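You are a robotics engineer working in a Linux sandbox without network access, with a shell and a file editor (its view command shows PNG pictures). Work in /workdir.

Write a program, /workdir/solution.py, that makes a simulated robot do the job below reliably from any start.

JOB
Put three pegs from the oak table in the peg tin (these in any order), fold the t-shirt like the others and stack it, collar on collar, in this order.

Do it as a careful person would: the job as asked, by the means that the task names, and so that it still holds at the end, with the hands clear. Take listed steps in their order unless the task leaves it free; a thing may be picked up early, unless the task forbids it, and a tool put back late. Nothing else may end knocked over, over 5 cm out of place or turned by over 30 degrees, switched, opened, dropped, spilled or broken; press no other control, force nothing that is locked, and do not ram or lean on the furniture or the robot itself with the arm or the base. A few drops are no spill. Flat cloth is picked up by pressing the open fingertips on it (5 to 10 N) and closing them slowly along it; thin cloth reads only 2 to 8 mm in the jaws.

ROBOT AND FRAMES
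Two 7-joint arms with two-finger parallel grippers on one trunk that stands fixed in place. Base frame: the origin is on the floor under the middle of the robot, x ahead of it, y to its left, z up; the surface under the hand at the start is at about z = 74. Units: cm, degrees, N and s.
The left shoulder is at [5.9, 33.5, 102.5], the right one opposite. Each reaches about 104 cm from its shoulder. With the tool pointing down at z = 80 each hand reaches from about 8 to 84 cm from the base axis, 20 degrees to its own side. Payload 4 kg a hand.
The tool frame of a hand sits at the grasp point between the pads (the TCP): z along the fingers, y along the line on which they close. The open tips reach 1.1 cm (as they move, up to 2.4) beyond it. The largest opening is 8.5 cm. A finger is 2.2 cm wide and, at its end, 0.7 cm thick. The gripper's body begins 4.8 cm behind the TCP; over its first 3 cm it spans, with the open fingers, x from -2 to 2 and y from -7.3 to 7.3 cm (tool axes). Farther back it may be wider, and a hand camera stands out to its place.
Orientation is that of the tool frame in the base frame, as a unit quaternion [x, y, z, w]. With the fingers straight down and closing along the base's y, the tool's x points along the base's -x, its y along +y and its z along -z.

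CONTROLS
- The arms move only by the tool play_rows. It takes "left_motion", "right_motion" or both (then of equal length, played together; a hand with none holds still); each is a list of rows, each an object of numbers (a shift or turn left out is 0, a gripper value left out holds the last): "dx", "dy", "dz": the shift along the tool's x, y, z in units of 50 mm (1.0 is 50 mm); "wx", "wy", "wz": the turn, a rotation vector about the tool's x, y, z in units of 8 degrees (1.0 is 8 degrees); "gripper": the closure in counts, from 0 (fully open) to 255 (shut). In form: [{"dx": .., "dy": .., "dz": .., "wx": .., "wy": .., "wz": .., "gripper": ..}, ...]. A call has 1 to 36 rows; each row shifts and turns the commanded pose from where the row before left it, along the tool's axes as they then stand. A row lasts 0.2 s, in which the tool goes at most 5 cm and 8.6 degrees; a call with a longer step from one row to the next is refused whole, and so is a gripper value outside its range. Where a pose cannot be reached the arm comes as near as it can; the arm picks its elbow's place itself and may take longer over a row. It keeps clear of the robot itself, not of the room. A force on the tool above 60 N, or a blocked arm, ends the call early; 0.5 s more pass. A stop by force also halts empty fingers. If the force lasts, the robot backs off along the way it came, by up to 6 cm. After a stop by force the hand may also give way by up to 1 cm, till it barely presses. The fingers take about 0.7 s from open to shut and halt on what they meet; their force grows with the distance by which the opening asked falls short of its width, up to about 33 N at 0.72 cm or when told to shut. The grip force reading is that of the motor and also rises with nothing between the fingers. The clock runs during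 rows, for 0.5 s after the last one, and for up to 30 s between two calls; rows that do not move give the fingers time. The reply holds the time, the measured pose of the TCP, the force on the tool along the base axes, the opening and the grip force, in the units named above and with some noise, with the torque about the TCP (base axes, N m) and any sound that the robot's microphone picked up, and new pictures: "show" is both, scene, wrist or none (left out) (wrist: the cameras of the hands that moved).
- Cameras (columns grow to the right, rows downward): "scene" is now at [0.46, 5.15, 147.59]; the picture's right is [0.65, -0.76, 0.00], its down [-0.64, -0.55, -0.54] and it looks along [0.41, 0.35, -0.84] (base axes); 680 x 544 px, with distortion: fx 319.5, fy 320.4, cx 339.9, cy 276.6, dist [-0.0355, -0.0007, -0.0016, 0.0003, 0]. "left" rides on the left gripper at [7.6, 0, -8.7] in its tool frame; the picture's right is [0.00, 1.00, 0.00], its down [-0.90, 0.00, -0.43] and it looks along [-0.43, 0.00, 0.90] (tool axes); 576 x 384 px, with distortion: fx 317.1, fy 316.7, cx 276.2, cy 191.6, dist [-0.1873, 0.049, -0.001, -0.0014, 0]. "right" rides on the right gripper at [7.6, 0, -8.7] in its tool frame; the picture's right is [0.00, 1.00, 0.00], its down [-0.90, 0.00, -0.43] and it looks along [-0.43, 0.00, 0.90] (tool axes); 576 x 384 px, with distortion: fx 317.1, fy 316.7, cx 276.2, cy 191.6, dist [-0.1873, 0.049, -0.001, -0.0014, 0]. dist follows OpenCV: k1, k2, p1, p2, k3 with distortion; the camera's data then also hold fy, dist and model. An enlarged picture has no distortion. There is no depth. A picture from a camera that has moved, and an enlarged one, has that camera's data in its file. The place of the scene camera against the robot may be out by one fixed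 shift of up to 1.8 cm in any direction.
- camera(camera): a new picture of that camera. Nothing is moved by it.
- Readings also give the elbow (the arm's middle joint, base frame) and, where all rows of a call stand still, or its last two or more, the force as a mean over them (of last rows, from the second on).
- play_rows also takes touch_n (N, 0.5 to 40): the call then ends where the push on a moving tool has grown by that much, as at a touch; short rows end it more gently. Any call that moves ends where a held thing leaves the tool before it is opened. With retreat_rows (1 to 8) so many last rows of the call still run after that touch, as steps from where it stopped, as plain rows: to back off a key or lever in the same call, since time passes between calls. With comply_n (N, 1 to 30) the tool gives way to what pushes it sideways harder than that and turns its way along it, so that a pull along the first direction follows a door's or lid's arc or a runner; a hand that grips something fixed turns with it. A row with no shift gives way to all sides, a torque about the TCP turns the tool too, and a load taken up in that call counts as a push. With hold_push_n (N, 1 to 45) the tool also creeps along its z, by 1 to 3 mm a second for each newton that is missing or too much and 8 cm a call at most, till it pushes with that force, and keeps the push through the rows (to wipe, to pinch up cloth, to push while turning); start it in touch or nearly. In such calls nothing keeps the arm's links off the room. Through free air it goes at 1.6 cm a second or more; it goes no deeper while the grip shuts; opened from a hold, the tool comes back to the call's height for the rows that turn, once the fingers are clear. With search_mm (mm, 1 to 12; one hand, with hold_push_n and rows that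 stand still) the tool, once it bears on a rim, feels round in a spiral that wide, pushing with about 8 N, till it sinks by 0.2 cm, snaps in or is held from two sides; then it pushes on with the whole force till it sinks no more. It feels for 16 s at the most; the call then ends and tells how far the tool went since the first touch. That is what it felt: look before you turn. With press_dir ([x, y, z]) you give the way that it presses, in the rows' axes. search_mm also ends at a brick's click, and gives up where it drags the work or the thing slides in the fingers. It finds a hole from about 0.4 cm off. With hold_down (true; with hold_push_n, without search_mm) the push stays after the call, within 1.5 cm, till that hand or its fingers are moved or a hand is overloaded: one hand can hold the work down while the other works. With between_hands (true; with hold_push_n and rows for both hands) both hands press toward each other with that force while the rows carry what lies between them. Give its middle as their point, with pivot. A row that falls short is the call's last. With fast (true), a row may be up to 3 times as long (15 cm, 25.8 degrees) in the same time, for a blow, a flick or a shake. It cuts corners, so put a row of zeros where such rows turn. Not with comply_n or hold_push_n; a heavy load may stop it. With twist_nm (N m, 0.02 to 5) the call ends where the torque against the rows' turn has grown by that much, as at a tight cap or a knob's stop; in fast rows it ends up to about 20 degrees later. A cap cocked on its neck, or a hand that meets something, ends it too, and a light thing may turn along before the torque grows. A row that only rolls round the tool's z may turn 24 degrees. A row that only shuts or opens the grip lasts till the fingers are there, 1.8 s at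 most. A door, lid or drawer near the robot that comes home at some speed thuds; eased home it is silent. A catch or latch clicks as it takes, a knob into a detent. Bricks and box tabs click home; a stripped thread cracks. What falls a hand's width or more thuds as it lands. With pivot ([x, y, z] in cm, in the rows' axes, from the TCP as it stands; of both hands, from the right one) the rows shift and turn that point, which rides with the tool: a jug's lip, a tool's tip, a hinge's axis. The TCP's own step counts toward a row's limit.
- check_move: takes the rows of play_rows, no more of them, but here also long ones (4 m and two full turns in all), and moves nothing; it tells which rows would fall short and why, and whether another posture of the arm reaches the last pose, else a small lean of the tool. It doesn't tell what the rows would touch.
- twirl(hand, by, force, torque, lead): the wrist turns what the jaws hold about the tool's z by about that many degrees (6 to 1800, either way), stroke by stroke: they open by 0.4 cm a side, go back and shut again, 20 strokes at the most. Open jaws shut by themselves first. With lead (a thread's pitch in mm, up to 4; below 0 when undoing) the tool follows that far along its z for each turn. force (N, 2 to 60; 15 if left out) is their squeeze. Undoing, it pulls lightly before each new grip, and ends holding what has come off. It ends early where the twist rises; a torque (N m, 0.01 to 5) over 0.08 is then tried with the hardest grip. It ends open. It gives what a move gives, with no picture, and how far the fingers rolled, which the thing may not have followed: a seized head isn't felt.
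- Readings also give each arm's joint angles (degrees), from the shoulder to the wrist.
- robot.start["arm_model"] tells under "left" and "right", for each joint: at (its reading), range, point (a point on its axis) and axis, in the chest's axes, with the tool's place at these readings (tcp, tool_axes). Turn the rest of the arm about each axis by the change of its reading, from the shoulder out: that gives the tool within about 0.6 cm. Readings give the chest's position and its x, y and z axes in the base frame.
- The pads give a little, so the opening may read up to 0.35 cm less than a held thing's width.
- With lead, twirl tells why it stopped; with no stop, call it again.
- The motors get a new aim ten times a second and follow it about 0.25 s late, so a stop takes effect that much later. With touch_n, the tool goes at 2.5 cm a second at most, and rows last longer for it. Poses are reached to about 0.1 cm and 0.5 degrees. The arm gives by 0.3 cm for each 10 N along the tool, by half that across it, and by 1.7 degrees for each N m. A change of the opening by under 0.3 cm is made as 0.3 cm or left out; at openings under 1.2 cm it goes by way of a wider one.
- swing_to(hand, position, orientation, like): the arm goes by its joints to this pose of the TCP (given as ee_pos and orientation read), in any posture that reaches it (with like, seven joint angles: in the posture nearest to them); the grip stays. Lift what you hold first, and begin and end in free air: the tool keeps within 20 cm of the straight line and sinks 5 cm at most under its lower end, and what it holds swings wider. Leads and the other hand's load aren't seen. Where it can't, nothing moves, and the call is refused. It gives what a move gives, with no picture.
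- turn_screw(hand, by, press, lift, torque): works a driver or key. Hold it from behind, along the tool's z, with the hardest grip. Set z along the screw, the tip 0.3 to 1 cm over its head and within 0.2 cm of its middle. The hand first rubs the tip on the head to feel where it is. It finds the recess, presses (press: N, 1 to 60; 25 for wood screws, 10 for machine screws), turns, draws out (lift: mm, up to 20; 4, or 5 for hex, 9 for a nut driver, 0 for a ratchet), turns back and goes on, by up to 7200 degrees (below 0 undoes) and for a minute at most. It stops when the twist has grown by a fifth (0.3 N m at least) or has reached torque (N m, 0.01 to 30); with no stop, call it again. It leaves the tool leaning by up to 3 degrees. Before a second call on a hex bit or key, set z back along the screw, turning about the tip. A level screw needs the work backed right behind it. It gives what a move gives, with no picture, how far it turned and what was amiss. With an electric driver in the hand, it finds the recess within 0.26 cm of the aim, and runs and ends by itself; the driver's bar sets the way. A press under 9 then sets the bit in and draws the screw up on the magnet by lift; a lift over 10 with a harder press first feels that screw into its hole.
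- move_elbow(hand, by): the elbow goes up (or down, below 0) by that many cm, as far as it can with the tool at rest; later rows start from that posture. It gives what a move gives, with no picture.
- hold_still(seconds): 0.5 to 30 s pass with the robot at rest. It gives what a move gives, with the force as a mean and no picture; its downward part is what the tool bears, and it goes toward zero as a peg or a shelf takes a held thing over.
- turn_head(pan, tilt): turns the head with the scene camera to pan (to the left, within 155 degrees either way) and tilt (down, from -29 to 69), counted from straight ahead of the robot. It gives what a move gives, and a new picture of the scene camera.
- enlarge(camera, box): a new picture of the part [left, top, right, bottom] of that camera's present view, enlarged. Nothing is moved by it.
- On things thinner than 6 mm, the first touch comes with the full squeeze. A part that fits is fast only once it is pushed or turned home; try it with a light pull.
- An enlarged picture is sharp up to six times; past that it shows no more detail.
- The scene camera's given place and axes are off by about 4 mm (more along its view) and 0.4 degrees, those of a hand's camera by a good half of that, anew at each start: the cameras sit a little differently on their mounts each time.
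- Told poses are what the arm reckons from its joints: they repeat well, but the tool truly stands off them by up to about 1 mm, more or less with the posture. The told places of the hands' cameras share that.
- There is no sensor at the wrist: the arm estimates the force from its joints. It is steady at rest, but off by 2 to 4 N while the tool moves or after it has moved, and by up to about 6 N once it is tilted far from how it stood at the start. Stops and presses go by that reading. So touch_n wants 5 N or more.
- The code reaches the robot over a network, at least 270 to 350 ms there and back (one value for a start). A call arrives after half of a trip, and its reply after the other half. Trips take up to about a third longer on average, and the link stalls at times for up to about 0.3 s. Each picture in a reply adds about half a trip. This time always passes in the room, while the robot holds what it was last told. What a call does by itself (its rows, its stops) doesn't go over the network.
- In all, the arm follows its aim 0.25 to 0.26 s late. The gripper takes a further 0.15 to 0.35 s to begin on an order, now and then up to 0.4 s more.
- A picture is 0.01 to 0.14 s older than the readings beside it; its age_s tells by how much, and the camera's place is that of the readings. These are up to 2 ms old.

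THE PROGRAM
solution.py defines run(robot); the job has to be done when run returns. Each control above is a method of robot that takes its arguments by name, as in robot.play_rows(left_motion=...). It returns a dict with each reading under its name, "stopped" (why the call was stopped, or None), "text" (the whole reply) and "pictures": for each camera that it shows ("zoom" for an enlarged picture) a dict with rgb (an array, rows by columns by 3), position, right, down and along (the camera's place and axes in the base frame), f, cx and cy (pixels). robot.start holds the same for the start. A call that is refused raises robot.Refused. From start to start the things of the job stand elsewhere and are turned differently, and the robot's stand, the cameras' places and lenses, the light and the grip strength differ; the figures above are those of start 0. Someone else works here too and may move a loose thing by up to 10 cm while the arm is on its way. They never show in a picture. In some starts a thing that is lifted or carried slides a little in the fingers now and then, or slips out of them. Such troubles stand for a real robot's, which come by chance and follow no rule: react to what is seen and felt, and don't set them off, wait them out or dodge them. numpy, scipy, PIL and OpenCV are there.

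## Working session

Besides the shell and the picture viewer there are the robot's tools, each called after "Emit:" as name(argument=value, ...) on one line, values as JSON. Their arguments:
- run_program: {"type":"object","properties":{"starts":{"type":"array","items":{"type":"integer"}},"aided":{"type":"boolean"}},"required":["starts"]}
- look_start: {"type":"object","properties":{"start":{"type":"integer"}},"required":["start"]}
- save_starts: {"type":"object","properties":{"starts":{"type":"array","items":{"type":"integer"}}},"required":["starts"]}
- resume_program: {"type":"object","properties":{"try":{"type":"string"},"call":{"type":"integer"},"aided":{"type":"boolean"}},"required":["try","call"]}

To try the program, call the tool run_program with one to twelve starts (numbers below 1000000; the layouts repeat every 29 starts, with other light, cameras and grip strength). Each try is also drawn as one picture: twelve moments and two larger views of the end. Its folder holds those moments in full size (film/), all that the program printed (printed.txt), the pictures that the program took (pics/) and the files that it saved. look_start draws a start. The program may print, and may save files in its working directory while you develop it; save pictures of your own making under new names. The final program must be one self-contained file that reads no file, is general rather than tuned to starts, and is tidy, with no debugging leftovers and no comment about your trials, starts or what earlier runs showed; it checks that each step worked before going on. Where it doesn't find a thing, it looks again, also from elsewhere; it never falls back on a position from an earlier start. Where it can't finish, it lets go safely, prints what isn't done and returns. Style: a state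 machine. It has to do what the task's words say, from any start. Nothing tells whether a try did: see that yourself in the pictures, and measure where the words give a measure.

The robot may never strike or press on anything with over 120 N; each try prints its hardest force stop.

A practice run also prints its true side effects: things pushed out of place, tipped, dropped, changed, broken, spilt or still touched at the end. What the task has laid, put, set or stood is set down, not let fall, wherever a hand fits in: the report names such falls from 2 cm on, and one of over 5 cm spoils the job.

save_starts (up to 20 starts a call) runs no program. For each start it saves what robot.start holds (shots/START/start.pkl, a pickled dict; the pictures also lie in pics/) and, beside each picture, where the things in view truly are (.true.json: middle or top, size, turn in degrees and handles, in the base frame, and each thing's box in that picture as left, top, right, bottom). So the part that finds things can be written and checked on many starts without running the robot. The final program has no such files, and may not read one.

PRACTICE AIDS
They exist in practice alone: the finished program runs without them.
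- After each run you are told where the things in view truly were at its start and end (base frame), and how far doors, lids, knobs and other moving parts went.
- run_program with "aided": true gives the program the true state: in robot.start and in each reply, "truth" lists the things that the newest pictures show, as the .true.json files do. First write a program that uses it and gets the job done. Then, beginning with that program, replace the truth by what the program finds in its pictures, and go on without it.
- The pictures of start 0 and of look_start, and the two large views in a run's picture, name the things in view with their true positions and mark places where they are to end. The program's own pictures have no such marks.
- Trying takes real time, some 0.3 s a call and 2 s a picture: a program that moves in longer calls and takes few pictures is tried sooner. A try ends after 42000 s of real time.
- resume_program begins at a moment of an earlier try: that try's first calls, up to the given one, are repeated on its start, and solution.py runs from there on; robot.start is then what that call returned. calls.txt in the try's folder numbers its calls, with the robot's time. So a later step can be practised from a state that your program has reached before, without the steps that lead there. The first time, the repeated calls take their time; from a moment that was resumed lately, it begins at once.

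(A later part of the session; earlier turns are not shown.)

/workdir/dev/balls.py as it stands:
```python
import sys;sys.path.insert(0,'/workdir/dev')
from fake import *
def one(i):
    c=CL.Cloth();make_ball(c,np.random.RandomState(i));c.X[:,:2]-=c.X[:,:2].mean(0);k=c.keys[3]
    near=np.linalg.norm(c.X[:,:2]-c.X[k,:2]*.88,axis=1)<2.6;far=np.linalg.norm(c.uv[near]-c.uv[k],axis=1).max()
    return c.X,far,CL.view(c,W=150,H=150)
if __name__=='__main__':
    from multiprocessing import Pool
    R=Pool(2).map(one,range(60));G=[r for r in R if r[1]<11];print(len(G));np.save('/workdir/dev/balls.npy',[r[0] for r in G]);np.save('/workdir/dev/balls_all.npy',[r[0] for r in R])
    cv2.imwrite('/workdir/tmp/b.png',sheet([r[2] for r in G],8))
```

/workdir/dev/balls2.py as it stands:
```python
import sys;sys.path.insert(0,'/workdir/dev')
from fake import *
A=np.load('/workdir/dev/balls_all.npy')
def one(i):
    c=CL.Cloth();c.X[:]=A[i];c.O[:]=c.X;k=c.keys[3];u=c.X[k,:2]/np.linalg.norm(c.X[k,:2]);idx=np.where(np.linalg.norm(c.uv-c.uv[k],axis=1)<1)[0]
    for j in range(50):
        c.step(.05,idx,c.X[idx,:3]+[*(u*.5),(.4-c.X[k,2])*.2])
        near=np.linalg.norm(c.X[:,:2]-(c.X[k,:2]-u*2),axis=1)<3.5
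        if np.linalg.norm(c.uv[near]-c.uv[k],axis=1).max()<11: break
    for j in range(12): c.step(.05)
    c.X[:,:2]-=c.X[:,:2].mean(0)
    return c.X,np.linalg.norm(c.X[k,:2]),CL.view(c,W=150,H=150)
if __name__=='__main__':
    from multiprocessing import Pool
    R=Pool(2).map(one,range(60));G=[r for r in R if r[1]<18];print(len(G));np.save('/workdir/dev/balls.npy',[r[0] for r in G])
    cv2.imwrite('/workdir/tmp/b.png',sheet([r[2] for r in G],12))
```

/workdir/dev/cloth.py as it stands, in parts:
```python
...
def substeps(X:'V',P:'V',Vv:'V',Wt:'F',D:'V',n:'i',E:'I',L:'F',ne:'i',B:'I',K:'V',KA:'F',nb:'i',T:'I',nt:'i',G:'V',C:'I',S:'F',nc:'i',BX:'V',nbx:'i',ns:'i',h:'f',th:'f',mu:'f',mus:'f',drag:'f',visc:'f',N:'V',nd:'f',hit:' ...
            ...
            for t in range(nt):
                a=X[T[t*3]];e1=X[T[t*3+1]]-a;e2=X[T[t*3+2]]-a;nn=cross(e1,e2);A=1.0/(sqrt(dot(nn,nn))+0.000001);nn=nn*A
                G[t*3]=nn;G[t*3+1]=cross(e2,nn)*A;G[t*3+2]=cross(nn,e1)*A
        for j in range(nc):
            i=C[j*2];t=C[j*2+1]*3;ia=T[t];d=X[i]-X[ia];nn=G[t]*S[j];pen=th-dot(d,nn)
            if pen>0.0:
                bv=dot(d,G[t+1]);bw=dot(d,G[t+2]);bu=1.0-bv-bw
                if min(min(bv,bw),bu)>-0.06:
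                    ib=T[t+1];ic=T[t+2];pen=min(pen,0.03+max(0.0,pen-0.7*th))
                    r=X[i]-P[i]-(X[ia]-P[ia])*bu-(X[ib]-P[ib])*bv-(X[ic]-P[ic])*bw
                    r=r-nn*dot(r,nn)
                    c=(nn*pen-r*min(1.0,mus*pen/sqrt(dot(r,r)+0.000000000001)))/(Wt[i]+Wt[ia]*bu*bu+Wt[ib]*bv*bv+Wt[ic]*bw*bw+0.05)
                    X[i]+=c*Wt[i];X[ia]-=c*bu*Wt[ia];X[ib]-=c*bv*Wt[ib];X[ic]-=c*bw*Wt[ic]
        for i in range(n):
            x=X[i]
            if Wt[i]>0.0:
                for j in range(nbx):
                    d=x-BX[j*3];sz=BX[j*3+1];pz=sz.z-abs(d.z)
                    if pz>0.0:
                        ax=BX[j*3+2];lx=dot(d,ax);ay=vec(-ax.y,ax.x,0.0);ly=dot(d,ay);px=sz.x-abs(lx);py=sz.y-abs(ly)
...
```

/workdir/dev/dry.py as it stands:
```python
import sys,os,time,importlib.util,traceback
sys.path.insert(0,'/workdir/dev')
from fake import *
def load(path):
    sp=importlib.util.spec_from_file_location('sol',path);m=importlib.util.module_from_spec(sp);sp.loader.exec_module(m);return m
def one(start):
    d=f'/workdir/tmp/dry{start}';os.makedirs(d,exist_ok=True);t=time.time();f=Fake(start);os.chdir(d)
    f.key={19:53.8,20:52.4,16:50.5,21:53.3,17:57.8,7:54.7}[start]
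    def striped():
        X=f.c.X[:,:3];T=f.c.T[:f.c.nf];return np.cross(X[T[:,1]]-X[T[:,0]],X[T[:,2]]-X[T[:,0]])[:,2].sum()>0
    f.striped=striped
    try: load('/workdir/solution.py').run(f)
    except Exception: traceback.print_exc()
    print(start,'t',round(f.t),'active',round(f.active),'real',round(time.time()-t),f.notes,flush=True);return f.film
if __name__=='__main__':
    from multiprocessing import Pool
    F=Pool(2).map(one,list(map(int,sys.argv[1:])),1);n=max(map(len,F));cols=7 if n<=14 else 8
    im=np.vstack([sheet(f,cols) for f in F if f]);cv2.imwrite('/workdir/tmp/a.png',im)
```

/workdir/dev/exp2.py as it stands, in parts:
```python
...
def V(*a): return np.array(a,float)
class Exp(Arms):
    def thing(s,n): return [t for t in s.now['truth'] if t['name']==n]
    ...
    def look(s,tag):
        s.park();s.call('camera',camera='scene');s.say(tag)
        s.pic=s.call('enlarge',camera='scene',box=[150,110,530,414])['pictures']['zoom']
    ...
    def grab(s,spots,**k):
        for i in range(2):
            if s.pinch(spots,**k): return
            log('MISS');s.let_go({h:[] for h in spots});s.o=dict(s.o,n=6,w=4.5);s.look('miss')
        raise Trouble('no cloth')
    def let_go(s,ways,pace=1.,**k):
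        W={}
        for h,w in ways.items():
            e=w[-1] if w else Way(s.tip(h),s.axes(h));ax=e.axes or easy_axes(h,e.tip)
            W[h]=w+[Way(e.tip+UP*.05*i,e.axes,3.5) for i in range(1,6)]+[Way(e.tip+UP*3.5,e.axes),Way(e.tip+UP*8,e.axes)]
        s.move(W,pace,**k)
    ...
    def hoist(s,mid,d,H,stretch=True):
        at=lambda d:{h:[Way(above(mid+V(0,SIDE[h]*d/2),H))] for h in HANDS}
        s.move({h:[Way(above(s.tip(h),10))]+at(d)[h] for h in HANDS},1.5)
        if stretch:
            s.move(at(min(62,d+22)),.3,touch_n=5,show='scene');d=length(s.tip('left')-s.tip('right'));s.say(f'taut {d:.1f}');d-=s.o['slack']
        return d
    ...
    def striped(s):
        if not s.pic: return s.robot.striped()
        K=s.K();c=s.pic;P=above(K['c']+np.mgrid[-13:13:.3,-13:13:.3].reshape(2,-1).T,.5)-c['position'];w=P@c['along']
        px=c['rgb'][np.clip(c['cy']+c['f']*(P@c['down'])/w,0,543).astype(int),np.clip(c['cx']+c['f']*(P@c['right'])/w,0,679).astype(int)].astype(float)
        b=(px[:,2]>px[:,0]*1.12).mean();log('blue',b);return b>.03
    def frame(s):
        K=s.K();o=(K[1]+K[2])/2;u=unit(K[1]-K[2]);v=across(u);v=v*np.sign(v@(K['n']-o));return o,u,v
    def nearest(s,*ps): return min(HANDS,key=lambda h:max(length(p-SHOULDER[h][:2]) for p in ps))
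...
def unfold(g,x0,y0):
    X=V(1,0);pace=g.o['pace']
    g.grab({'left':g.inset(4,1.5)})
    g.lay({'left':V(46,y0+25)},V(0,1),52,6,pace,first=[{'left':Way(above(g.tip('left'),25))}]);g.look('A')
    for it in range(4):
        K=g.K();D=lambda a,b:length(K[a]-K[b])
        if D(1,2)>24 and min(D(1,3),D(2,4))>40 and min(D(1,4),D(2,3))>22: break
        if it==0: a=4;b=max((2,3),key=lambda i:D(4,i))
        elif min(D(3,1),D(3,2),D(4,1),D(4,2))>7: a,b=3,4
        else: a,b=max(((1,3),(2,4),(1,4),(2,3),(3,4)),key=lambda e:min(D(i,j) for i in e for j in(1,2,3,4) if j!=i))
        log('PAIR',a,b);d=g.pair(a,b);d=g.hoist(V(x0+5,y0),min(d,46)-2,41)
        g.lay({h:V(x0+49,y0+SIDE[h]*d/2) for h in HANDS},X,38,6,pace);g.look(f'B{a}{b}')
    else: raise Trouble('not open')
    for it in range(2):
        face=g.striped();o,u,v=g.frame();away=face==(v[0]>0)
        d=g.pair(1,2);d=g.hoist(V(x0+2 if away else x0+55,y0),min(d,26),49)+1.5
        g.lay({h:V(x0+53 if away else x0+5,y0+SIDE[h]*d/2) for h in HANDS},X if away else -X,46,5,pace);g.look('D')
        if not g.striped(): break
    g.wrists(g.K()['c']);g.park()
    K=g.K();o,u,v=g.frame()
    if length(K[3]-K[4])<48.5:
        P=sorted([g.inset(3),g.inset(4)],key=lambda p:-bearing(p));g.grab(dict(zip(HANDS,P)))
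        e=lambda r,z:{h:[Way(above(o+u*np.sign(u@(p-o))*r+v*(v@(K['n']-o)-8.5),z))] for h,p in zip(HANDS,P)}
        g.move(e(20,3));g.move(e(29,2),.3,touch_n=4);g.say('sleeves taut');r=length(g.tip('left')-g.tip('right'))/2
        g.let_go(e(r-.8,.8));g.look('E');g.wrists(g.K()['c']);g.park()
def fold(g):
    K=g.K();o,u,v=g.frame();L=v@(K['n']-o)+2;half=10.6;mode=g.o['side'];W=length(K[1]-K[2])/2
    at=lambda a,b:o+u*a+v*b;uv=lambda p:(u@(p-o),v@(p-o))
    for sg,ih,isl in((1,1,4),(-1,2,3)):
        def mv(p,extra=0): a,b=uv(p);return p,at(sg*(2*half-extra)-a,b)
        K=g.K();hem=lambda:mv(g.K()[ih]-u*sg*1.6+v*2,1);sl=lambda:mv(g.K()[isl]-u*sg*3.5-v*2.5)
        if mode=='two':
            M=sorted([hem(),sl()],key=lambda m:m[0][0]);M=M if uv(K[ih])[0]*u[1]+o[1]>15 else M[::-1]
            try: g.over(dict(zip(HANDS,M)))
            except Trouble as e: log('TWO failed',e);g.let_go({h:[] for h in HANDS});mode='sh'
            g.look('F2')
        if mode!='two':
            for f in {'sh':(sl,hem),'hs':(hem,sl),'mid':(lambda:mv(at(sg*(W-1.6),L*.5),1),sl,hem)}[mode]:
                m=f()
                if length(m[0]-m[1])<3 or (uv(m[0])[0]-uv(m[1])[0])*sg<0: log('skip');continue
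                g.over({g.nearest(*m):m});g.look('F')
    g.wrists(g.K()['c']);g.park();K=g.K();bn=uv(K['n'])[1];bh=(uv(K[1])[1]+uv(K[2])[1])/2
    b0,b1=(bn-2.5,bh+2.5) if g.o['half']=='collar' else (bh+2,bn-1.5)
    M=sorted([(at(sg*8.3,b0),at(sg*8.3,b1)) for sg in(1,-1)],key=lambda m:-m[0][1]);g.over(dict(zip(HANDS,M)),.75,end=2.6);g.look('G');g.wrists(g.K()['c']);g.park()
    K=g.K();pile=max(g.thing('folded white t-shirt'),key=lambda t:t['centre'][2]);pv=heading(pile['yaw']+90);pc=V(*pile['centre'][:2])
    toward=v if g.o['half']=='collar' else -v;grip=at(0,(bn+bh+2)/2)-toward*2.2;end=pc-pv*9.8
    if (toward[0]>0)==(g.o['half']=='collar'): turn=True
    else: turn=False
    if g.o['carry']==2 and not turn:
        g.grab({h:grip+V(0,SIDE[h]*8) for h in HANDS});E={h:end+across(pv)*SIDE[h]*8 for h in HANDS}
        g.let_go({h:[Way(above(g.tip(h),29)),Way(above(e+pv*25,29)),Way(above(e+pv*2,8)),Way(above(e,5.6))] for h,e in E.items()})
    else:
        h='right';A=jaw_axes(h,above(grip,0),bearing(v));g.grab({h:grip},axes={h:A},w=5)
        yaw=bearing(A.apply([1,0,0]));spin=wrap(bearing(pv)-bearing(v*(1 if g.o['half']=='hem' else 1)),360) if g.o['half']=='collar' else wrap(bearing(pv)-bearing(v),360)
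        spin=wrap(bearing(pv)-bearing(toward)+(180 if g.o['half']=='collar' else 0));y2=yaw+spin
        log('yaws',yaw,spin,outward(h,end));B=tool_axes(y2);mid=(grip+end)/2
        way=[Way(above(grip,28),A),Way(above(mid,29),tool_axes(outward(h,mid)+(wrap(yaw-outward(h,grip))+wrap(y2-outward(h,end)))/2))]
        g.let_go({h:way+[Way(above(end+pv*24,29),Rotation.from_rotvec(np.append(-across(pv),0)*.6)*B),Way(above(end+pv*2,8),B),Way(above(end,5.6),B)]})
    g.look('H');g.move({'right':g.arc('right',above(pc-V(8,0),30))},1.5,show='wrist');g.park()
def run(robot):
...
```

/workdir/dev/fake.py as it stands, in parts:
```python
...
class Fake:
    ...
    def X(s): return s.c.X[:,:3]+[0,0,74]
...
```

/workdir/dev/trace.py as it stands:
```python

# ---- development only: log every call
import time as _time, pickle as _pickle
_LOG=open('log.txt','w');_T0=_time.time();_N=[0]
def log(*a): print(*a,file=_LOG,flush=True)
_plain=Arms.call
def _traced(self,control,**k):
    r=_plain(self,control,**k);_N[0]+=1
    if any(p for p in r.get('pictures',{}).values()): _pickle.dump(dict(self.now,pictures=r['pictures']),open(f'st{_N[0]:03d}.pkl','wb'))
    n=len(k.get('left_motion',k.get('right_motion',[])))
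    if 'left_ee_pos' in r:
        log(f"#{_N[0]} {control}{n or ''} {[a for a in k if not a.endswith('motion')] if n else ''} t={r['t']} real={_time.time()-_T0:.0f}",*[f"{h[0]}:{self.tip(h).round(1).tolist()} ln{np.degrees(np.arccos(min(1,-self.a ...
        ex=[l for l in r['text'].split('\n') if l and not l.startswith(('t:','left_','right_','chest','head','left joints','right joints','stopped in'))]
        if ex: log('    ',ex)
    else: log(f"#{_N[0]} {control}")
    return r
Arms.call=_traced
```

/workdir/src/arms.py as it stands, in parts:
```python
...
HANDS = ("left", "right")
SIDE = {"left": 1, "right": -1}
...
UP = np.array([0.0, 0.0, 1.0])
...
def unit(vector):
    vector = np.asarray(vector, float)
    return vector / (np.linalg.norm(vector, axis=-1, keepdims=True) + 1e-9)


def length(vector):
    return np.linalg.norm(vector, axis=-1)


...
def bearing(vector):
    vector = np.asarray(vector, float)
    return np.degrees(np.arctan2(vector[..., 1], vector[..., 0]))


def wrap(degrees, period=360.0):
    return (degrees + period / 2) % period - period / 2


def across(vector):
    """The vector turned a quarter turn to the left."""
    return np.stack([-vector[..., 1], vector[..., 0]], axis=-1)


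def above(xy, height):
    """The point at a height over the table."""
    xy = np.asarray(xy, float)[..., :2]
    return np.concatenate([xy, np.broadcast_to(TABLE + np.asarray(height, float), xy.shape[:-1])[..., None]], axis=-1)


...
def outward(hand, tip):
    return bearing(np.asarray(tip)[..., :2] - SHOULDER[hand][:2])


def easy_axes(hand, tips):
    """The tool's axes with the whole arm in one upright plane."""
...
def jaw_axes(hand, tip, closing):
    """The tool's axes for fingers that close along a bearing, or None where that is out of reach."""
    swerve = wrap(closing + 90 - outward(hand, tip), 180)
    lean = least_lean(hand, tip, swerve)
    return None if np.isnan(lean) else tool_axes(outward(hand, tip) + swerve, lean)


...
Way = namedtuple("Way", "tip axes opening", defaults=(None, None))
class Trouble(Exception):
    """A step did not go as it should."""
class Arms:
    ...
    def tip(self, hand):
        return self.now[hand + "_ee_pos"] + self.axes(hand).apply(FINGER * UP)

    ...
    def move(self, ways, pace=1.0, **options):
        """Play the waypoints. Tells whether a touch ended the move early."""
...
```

View /workdir/tmp/a.png

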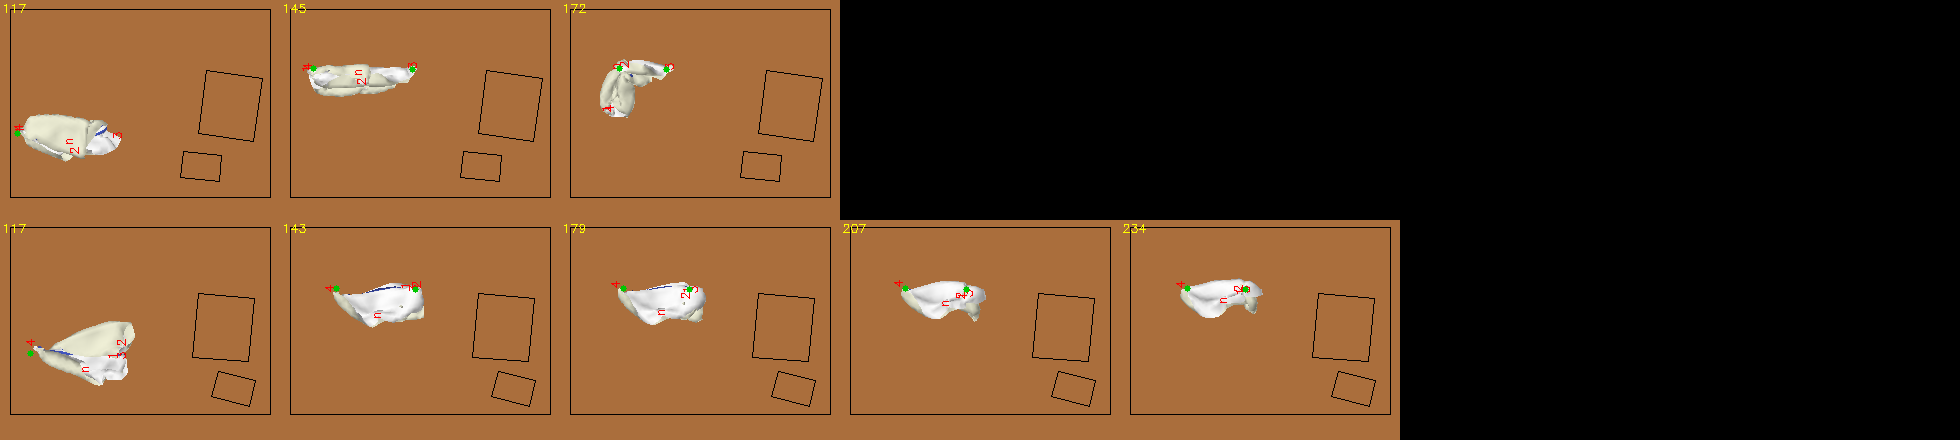

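```bash
cd /workdir; python - <<'E'
s=open('dev/cloth.py').read()
s=s.replace("pen=min(pen,0.03+max(0.0,pen-0.7*th))","pen=min(pen,max(0.0005,0.012-0.0016*X[i].z))")
open('dev/cloth.py','w').write(s)
E
export OMP_NUM_THREADS=1 OPENBLAS_NUM_THREADS=1; sed -i 's/range(60))/range(24))/' dev/balls.py dev/balls2.py; sed -i '/np.save(.\/workdir\/dev\/balls.npy.,\[r\[0\] for r in G\]);np.save/s/np.save(.\/workdir\/dev\/balls.npy.,\[r\[0\] for r in G\]);//; /cv2.imwrite/d' dev/balls.py; python dev/balls.py; python dev/balls2.py
python dev/dry.py 19 20; grep -v "^#" tmp/dry19/log.txt | cut -c1-220
```

```text
1
23
a hand fell short
19 t 130 active 10 real 10 [(128.3, 'hand out of reach: would meet the other arm')]
20 t 432 active 81 real 50 [(237.4, 'overstretch 15'), (237.5, 'overstretch 19'), (238.3, 'overstretch 23'), (238.7, 'overstretch 24'), (238.8, 'overstretch 25'), (238.9, 'overstretch 26'), (239.0, 'overstretch 27'), (239.8, 'overstretch 28'), (240.1, 'overstretch 27'), (240.2, 'overstretch 25')]
{'w': 4.0, 'n': 4, 'slack': 3, 'side': 'sh', 'half': 'collar', 'carry': 1, 'pace': 1.0}
  SHIRT start [[55.8, 21.8, 74.1], [63.1, 11.1, 74.1], [59.5, 11.4, 74.3], [56.5, 5.5, 74.1]] [60.0, 11.7, 75.1] open 0 top 81.4 12=13.0 34=6.6 14=16.3 23=3.6 24=8.7 13=11.0 []
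  SHIRT A [[44.7, 29.2, 77.1], [48.9, 38.1, 74.1], [44.2, 38.5, 77.8], [46.5, 42.9, 74.7]] [49.1, 28.3, 75.6] open 0 top 81.3 12=9.8 34=5.0 14=13.8 23=4.7 24=5.4 13=9.3 []
PAIR 4 2
     ['hand out of reach: would meet the other arm']
TROUBLE a hand fell short
     ['hand out of reach: would meet the other arm']
```

View /workdir/tmp/a.png

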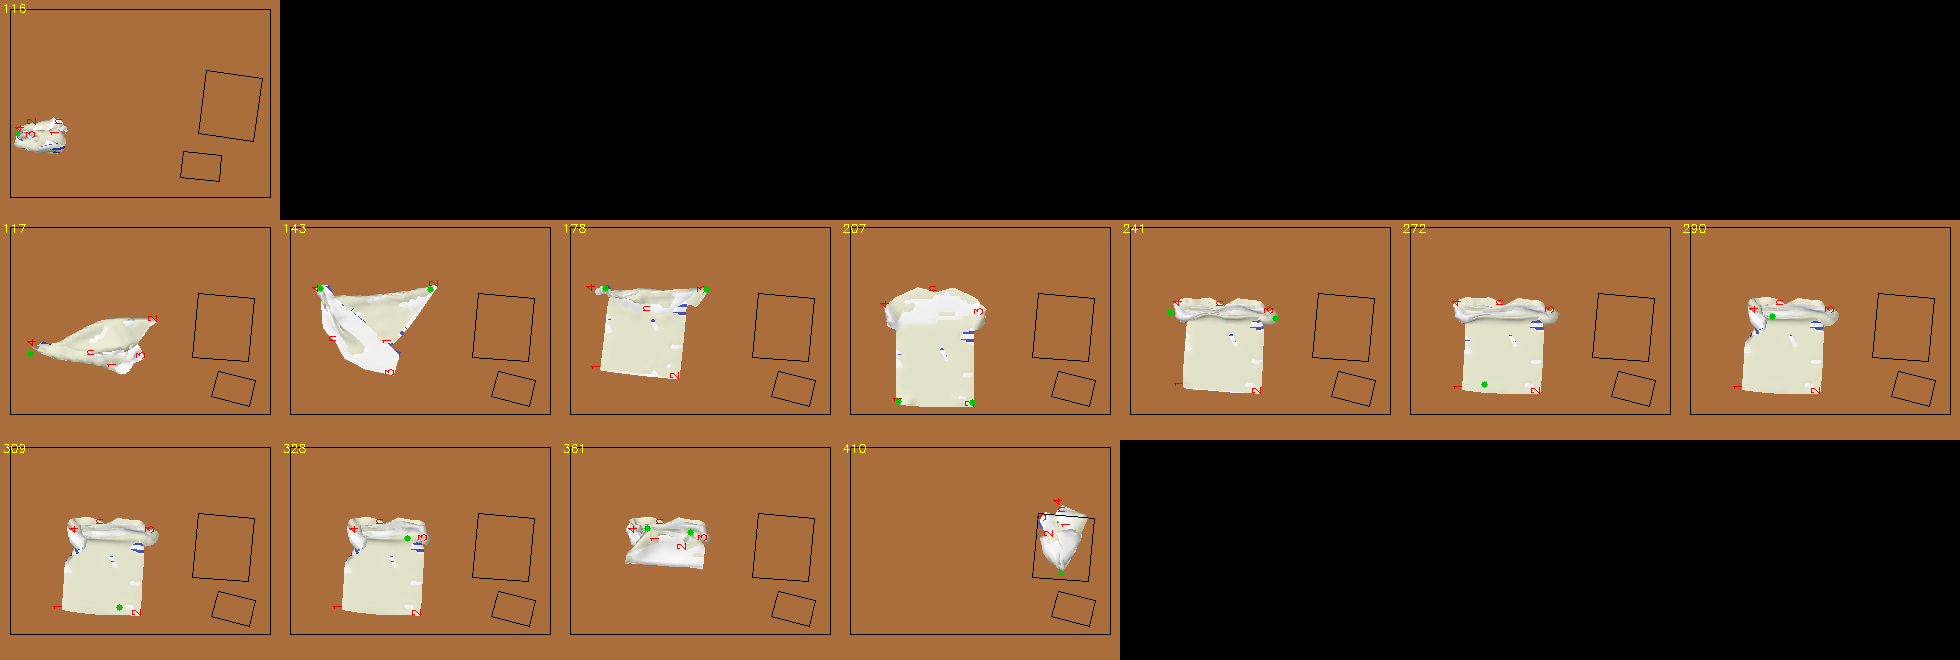

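```bash
cd /workdir; python - <<'E'
s=open('dev/cloth.py').read()
s=s.replace("r*min(1.0,mus*pen/sqrt","r*min(1.0,mus*max(0.05,min(1.0,2.0-0.2*X[i].z))*pen/sqrt")
open('dev/cloth.py','w').write(s)
s=open('dev/exp2.py').read()
a=s.index("    K=g.K();o,u,v=g.frame()\n    if length(K[3]-K[4])<48.5");b=s.index("def fold(g)")
s=s[:a]+'''    for i,sg in((4,1),(3,-1)):
        for it in range(2):
            K=g.K();o,u,v=g.frame();want=o+u*sg*S/2+v*Hh;a=sg*u@(K[i]-o);W=length(K[1]-K[2])/2;z=g.thing('white t-shirt')[0]['own_corners'][i-1][2];log('SLEEVE',i,'off',length(K[i]-want),a,W,z)
            if length(K[i]-want)<4: break
            if a<W+1 and z<74.3 and it==0:
                p=o+u*sg*(W-1)+v*(Hh-1);h=g.nearest(p);g.grab({h:p});g.let_go({h:[Way(above(p-u*sg*3,13)),Way(above(p+u*sg*2,11)),Way(above(p-u*sg*1,5)),Way(above(p,1))]});g.look('Eu')
            else:
                ins=unit(o+u*sg*W+v*Hh-K[i])*1.3;p=K[i]+ins;q=want-u*sg*1.3;h=g.nearest(p,q);g.grab({h:p});g.let_go({h:[Way(above((p+q)/2,4)),Way(above(q,1))]});g.look('E');break
'''+s[b:]
s=s.replace("    else: raise Trouble('not open')\n","    else: raise Trouble('not open')\n    o,u,v=g.frame();S=max(48,length(K[3]-K[4]));Hh=np.clip(v@((K[3]+K[4])/2-o),32,40);log('S,Hh',S,Hh)\n")
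s=s.replace("v=v*np.sign(v@(K['n']-o))","v=v*np.sign(v@(K[3]+K[4]-2*o))")
s=s.replace("mv(g.K()[ih]-u*sg*1.6+v*2,1)","mv(g.K()[ih]-u*sg*1.6+v*2,g.o['deep'])")
for k,d in((53.8,2),(52.4,6),(50.5,2),(53.3,2),(57.8,6),(54.7,8)): s=s.replace(f"{k}:dict(",f"{k}:dict(deep={d},")
s=s.replace("b=max((2,3),key=lambda i:D(4,i))\n","b=max((2,3),key=lambda i:D(4,i))\n        if it==0: pass\n")
s=s.replace("        log('PAIR',a,b);","        if D(a,b)<22: raise Trouble('clump')\n        log('PAIR',a,b);").replace("for it in range(4):\n        K=g.K();D","for it in range(5):\n        K=g.K();D").replace("        if it==0: a=4;","        if it==4: raise Trouble('not open')\n        if it==0: a=4;")
open('dev/exp2.py','w').write(s)
E
export OMP_NUM_THREADS=1 OPENBLAS_NUM_THREADS=1; cat src/arms.py dev/trace.py dev/exp2.py > solution.py; python dev/dry.py 19 20 16 21 17 7 | cut -c1-300
```

```text
Traceback (most recent call last):
  File "/workdir/dev/dry.py", line 3, in <module>
    from fake import *
  File "/workdir/dev/fake.py", line 5, in <module>
    import cloth as CL
  File "/workdir/dev/cloth.py", line 39, in <module>
    @Kernel
     ^^^^^^
  File "/workdir/dev/jit.py", line 10, in __init__
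    s.block(f.body);s.b+=b'\xc3'
    ~~~~~~~^^^^^^^^
  File "/workdir/dev/jit.py", line 139, in block
    s.here(top);s.cond(test,end,False);s.loops.append((nx,end));s.block(n.body);s.loops.pop();s.here(nx)
                                                                ~~~~~~~^^^^^^^^
  File "/workdir/dev/jit.py", line 139, in block
    s.here(top);s.cond(test,end,False);s.loops.append((nx,end));s.block(n.body);s.loops.pop();s.here(nx)
                                                                ~~~~~~~^^^^^^^^
  File "/workdir/dev/jit.py", line 131, in block
    a,b=s.label(),s.label();s.cond(n.test,a,False);s.block(n.body)
                                                   ~~~~~~~^^^^^^^^
  File "/workdir/dev/jit.py", line 131, in block
    a,b=s.label(),s.label();s.cond(n.test,a,False);s.block(n.body)
                                                   ~~~~~~~^^^^^^^^
  File "/workdir/dev/jit.py", line 128, in block
    if isinstance(n,ast.Assign): s.assign(n.targets[0],n.value)
                                 ~~~~~~~~^^^^^^^^^^^^^^^^^^^^^^
  File "/workdir/dev/jit.py", line 119, in assign
    t=s.ex(v,0,0)
  File "/workdir/dev/jit.py", line 79, in ex
    t=s.ex(e.left,i,x);m,u=s.operand(e.right,i+1,x+1);assert t==u,ast.unparse(e);o=type(e.op).__name__
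  File "/workdir/dev/jit.py", line 79, in ex
    t=s.ex(e.left,i,x);m,u=s.operand(e.right,i+1,x+1);assert t==u,ast.unparse(e);o=type(e.op).__name__
                           ~~~~~~~~~^^^^^^^^^^^^^^^^^
  File "/workdir/dev/jit.py", line 53, in operand
    t=s.ex(e,i,x);return (IR[i] if t=='i' else x),t
  File "/workdir/dev/jit.py", line 79, in ex
    t=s.ex(e.left,i,x);m,u=s.operand(e.right,i+1,x+1);assert t==u,ast.unparse(e);o=type(e.op).__name__
                           ~~~~~~~~~^^^^^^^^^^^^^^^^^
  File "/workdir/dev/jit.py", line 53, in operand
    t=s.ex(e,i,x);return (IR[i] if t=='i' else x),t
  File "/workdir/dev/jit.py", line 99, in ex
    m,u=s.operand(a[1],i+1,x+1);assert t==u,ast.unparse(e)
        ~~~~~~~~~^^^^^^^^^^^^^^
  File "/workdir/dev/jit.py", line 53, in operand
    t=s.ex(e,i,x);return (IR[i] if t=='i' else x),t
  File "/workdir/dev/jit.py", line 79, in ex
    t=s.ex(e.left,i,x);m,u=s.operand(e.right,i+1,x+1);assert t==u,ast.unparse(e);o=type(e.op).__name__
  File "/workdir/dev/jit.py", line 79, in ex
    t=s.ex(e.left,i,x);m,u=s.operand(e.right,i+1,x+1);assert t==u,ast.unparse(e);o=type(e.op).__name__
  File "/workdir/dev/jit.py", line 79, in ex
    t=s.ex(e.left,i,x);m,u=s.operand(e.right,i+1,x+1);assert t==u,ast.unparse(e);o=type(e.op).__name__
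                           ~~~~~~~~~^^^^^^^^^^^^^^^^^
  File "/workdir/dev/jit.py", line 53, in operand
    t=s.ex(e,i,x);return (IR[i] if t=='i' else x),t
  File "/workdir/dev/jit.py", line 99, in ex
    m,u=s.operand(a[1],i+1,x+1);assert t==u,ast.unparse(e)
        ~~~~~~~~~^^^^^^^^^^^^^^
  File "/workdir/dev/jit.py", line 53, in operand
    t=s.ex(e,i,x);return (IR[i] if t=='i' else x),t
  File "/workdir/dev/jit.py", line 99, in ex
    m,u=s.operand(a[1],i+1,x+1);assert t==u,ast.unparse(e)
        ~~~~~~~~~^^^^^^^^^^^^^^
  File "/workdir/dev/jit.py", line 53, in operand
    t=s.ex(e,i,x);return (IR[i] if t=='i' else x),t
  File "/workdir/dev/jit.py", line 79, in ex
    t=s.ex(e.left,i,x);m,u=s.operand(e.right,i+1,x+1);assert t==u,ast.unparse(e);o=type(e.op).__name__
                           ~~~~~~~~~^^^^^^^^^^^^^^^^^
  File "/workdir/dev/jit.py", line 53, in operand
    t=s.ex(e,i,x);return (IR[i] if t=='i' else x),t
  File "/workdir/dev/jit.py", line 79, in ex
    t=s.ex(e.left,i,x);m,u=s.operand(e.right,i+1,x+1);assert t==u,ast.unparse(e);o=type(e.op).__name__
                           ~~~~~~~~~^^^^^^^^^^^^^^^^^
  File "/workdir/dev/jit.py", line 53, in operand
    t=s.ex(e,i,x);return (IR[i] if t=='i' else x),t
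  File "/workdir/dev/jit.py", line 56, in ex
    r=IR[i]
      ~~^^^
IndexError: list index out of range
```

View /workdir/tmp/a.png

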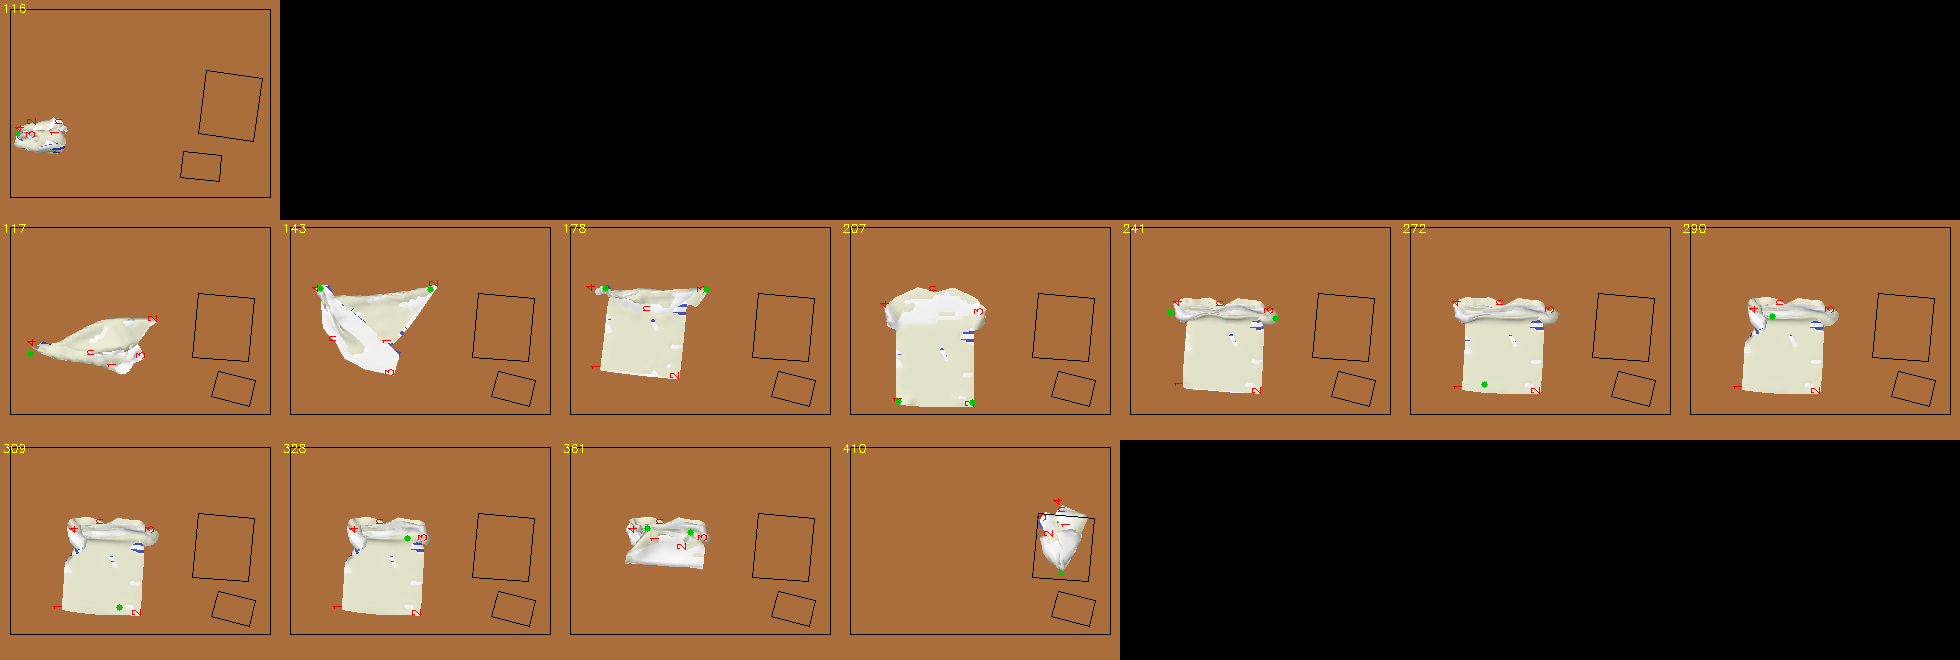

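```bash
cd /workdir; python - <<'E'
s=open('dev/cloth.py').read()
s=s.replace("mus*max(0.05,min(1.0,2.0-0.2*X[i].z))*pen/sqrt","fr*pen/sqrt").replace("                    r=r-nn*dot(r,nn)\n","                    r=r-nn*dot(r,nn);fr=mus*max(0.05,min(1.0,2.0-0.2*X[i].z))\n")
open('dev/cloth.py','w').write(s)
E
export OMP_NUM_THREADS=1 OPENBLAS_NUM_THREADS=1; python dev/dry.py 19 20 16 21 17 7 2>&1| cut -c1-300 | tail -30
```

```text
clump
19 t 130 active 10 real 10 []
not open
16 t 240 active 45 real 33 []
a hand fell short
20 t 408 active 76 real 48 [(405.3, 'right hand out of reach row 4 q=[ 49.  68.  30.   4. -31. 108.  46.] p=[52. 19. 96.]')]
a hand fell short
17 t 391 active 72 real 50 [(387.9, 'right hand out of reach row 5 q=[ 49.  65.  15.   4. -15. 112.  47.] p=[ 50.  17. 100.]')]
a hand fell short
21 t 432 active 86 real 55 [(428.6, 'right hand out of reach row 5 q=[ 48.  65.  21.   4. -20. 112.  37.] p=[ 52.  17. 100.]')]
a hand fell short
7 t 468 active 101 real 67 [(464.6, 'right hand out of reach row 6 q=[ 52.  62.  24.   4. -23. 114.  37.] p=[ 48.  18. 104.]')]
```

View /workdir/tmp/a.png

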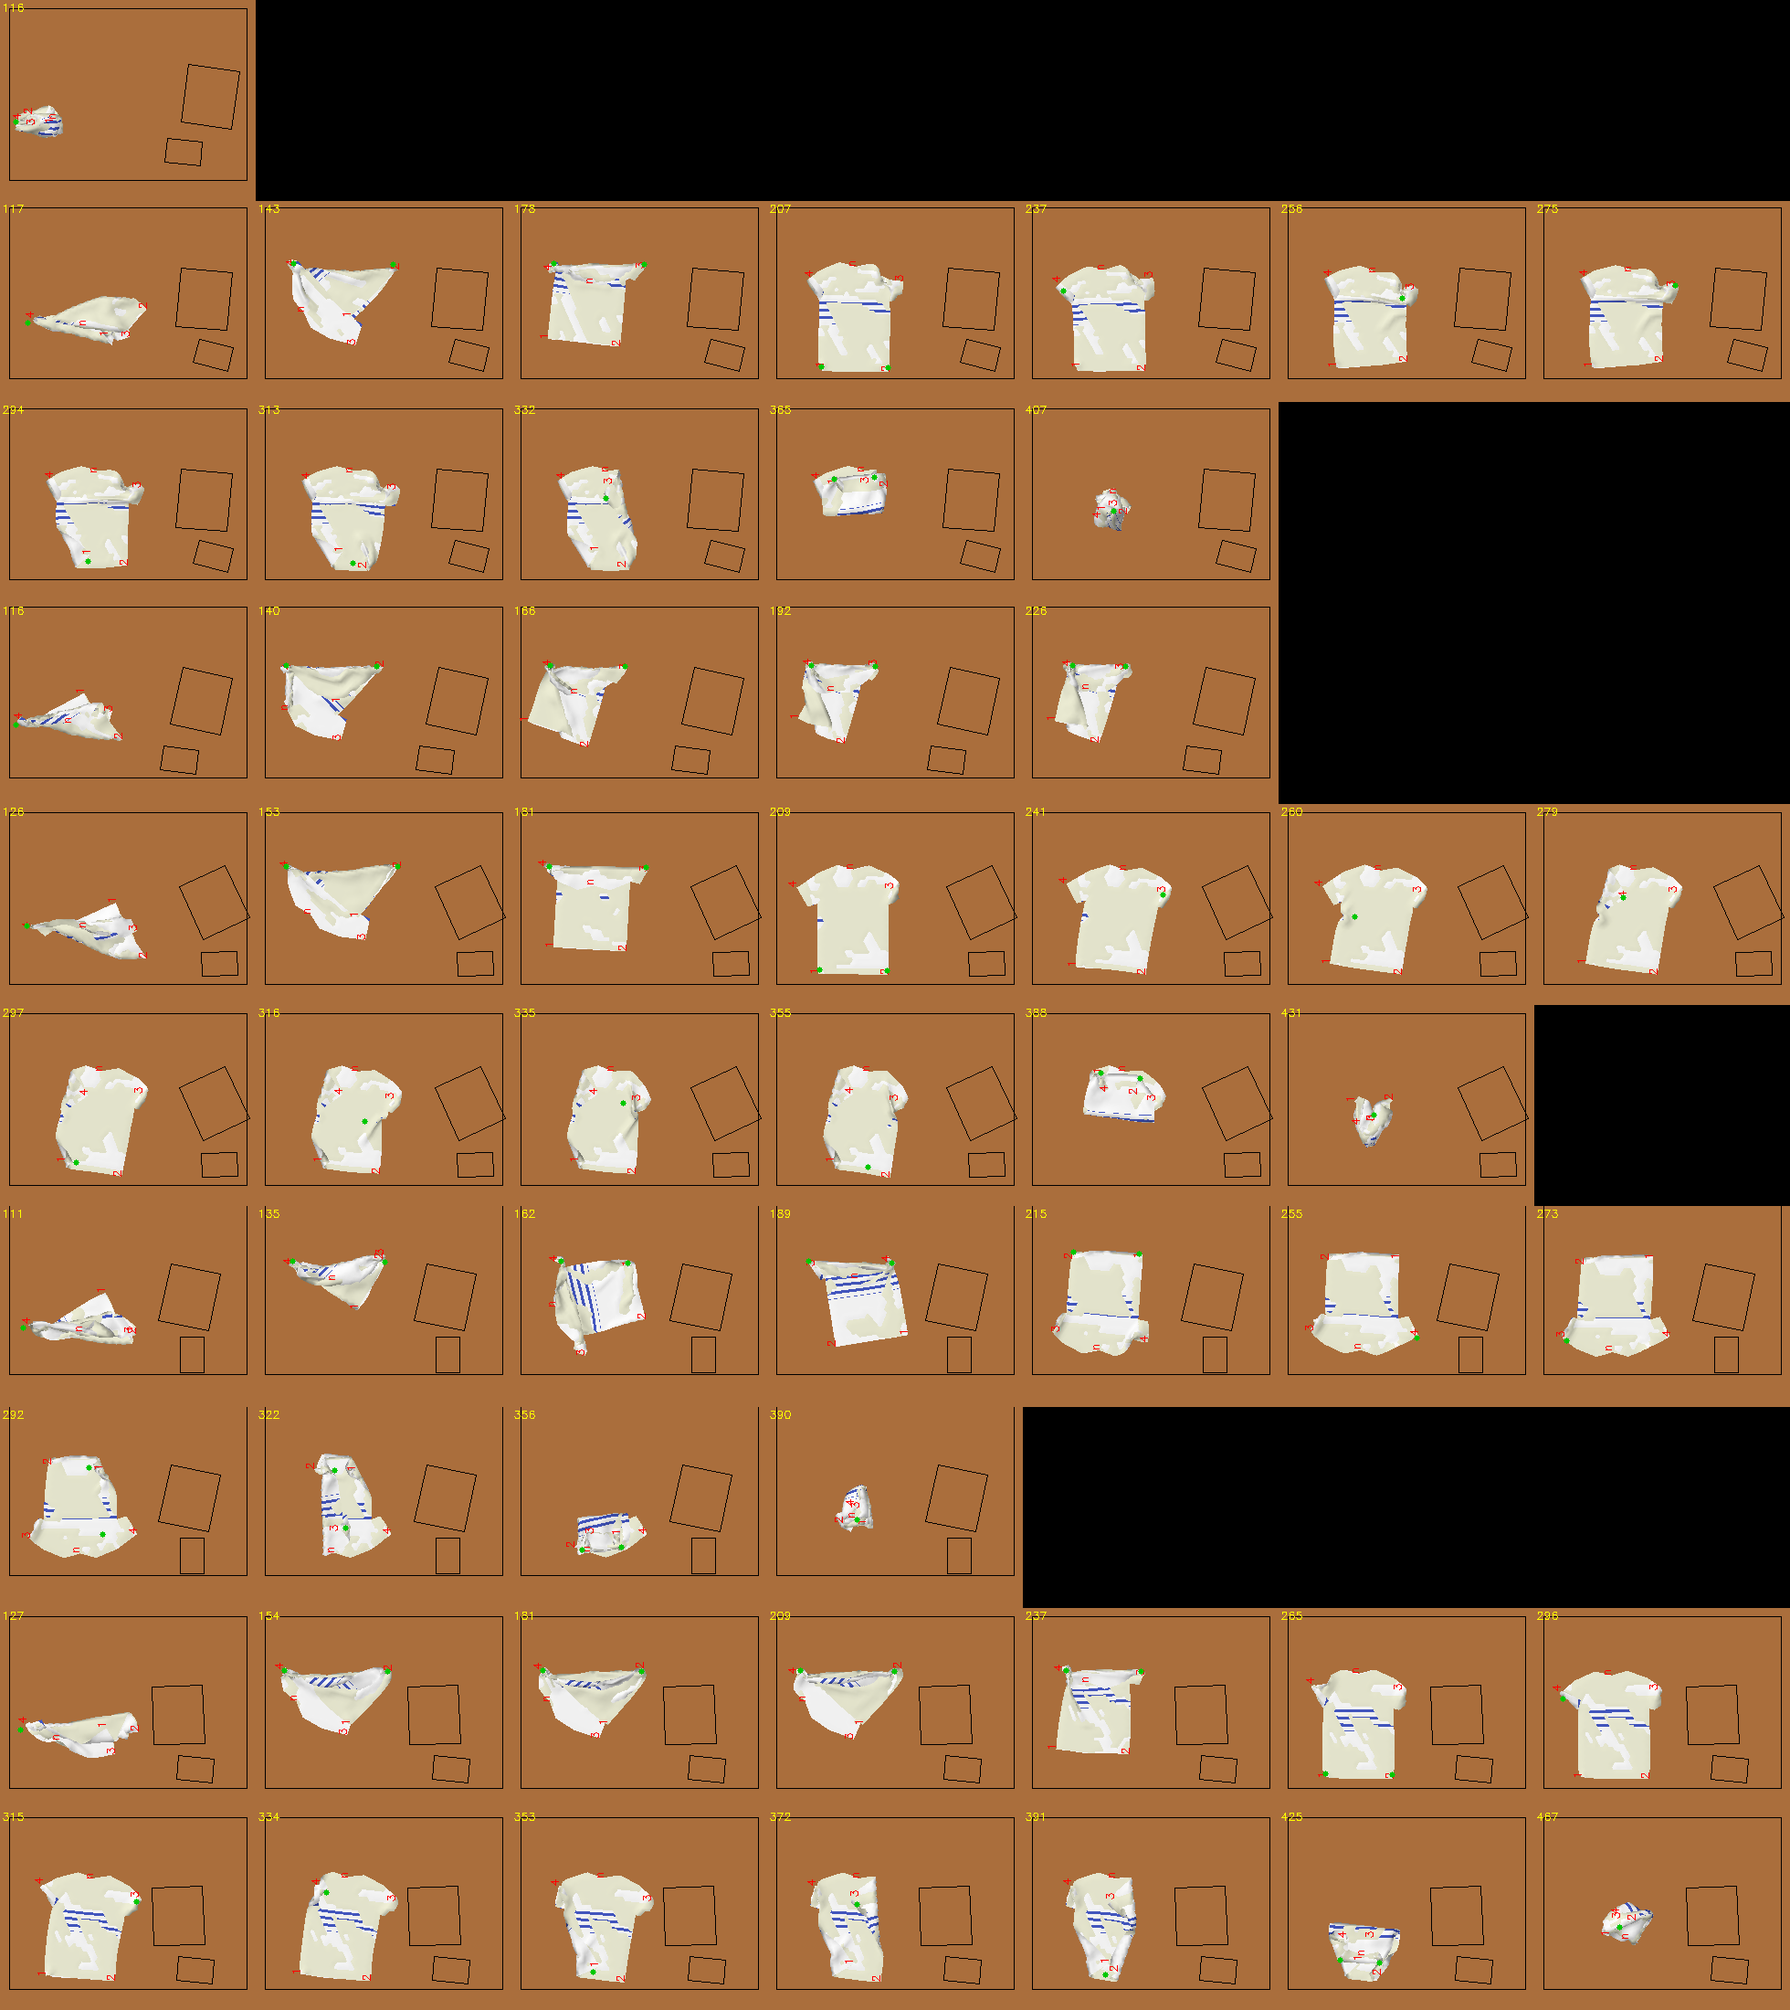

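```bash
cd /workdir; python - <<'E'
s=open('dev/exp2.py').read()
s=s.replace("away=face==(v[0]>0)","away=True").replace("        if not g.striped(): break\n","        g.striped();break\n")
s=s.replace("V(x0+2 if away else x0+55,y0)","V(x0+5 if away else x0+55,y0)").replace("V(x0+53 if away","V(x0+55 if away").replace("X if away else -X,46,5,pace","X if away else -X,45,5,pace").replace("g.hoist(V(x0+5,y0)","g.hoist(V(x0+7,y0)").replace("V(x0+49,y0+","V(x0+50,y0+").replace("X,38,6,pace","X,37,6,pace")
a=s.index("    if (toward[0]>0)");b=s.index("    g.look('H')")
s=s[:a]+'''    if g.o['carry']==2:
        g.grab({h:grip+across(-v)*SIDE[h]*8 for h in HANDS});E={h:end+across(pv)*SIDE[h]*8 for h in HANDS};g.move({h:[Way(above(g.tip(h),28))] for h in HANDS},show='scene')
        g.let_go({h:[Way(above(e+pv*24,29)),Way(above(e+pv*2,8)),Way(above(e,5.6))] for h,e in E.items()})
    else:
        h='right';yaw=bearing(-v)+90;A=jaw_axes(h,above(grip,0),bearing(v))
        if A is None or A.apply(UP)[2]>-.9: A=easy_axes(h,above(grip,0))
        g.grab({h:grip},axes={h:A},w=5);yaw=bearing(A.apply([1,0,0]));y2=yaw+wrap(bearing(pv)-bearing(-v))
        def W(p,z,y): p=above(p,z);return Way(p,easy_axes(h,p)*Rotation.from_euler('z',-wrap(y-outward(h,p)),degrees=True))
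        g.move({h:[W(grip,28,yaw)]},show='scene')
        g.let_go({h:[W(end+pv*24,29,y2),W(end+pv*2,8,y2),W(end,5.6,y2)]})
'''+s[b:]
s=s.replace("elif min(D(3,1),D(3,2),D(4,1),D(4,2))>7: a,b=3,4","elif min(D(3,1),D(3,2),D(4,1),D(4,2))>3.5 and D(3,4)>25: a,b=3,4")
open('dev/exp2.py','w').write(s)
E
export OMP_NUM_THREADS=1 OPENBLAS_NUM_THREADS=1; cat src/arms.py dev/trace.py dev/exp2.py > solution.py; python dev/dry.py 20 21 17 7 2>&1| cut -c1-300 | tail -30
```

```text
20 t 414 active 76 real 54 []
21 t 474 active 94 real 65 []
a hand fell short
17 t 281 active 48 real 31 [(184.8, 'overstretch 14'), (277.8, 'hand out of reach: would meet the other arm')]
7 t 399 active 74 real 49 []
```

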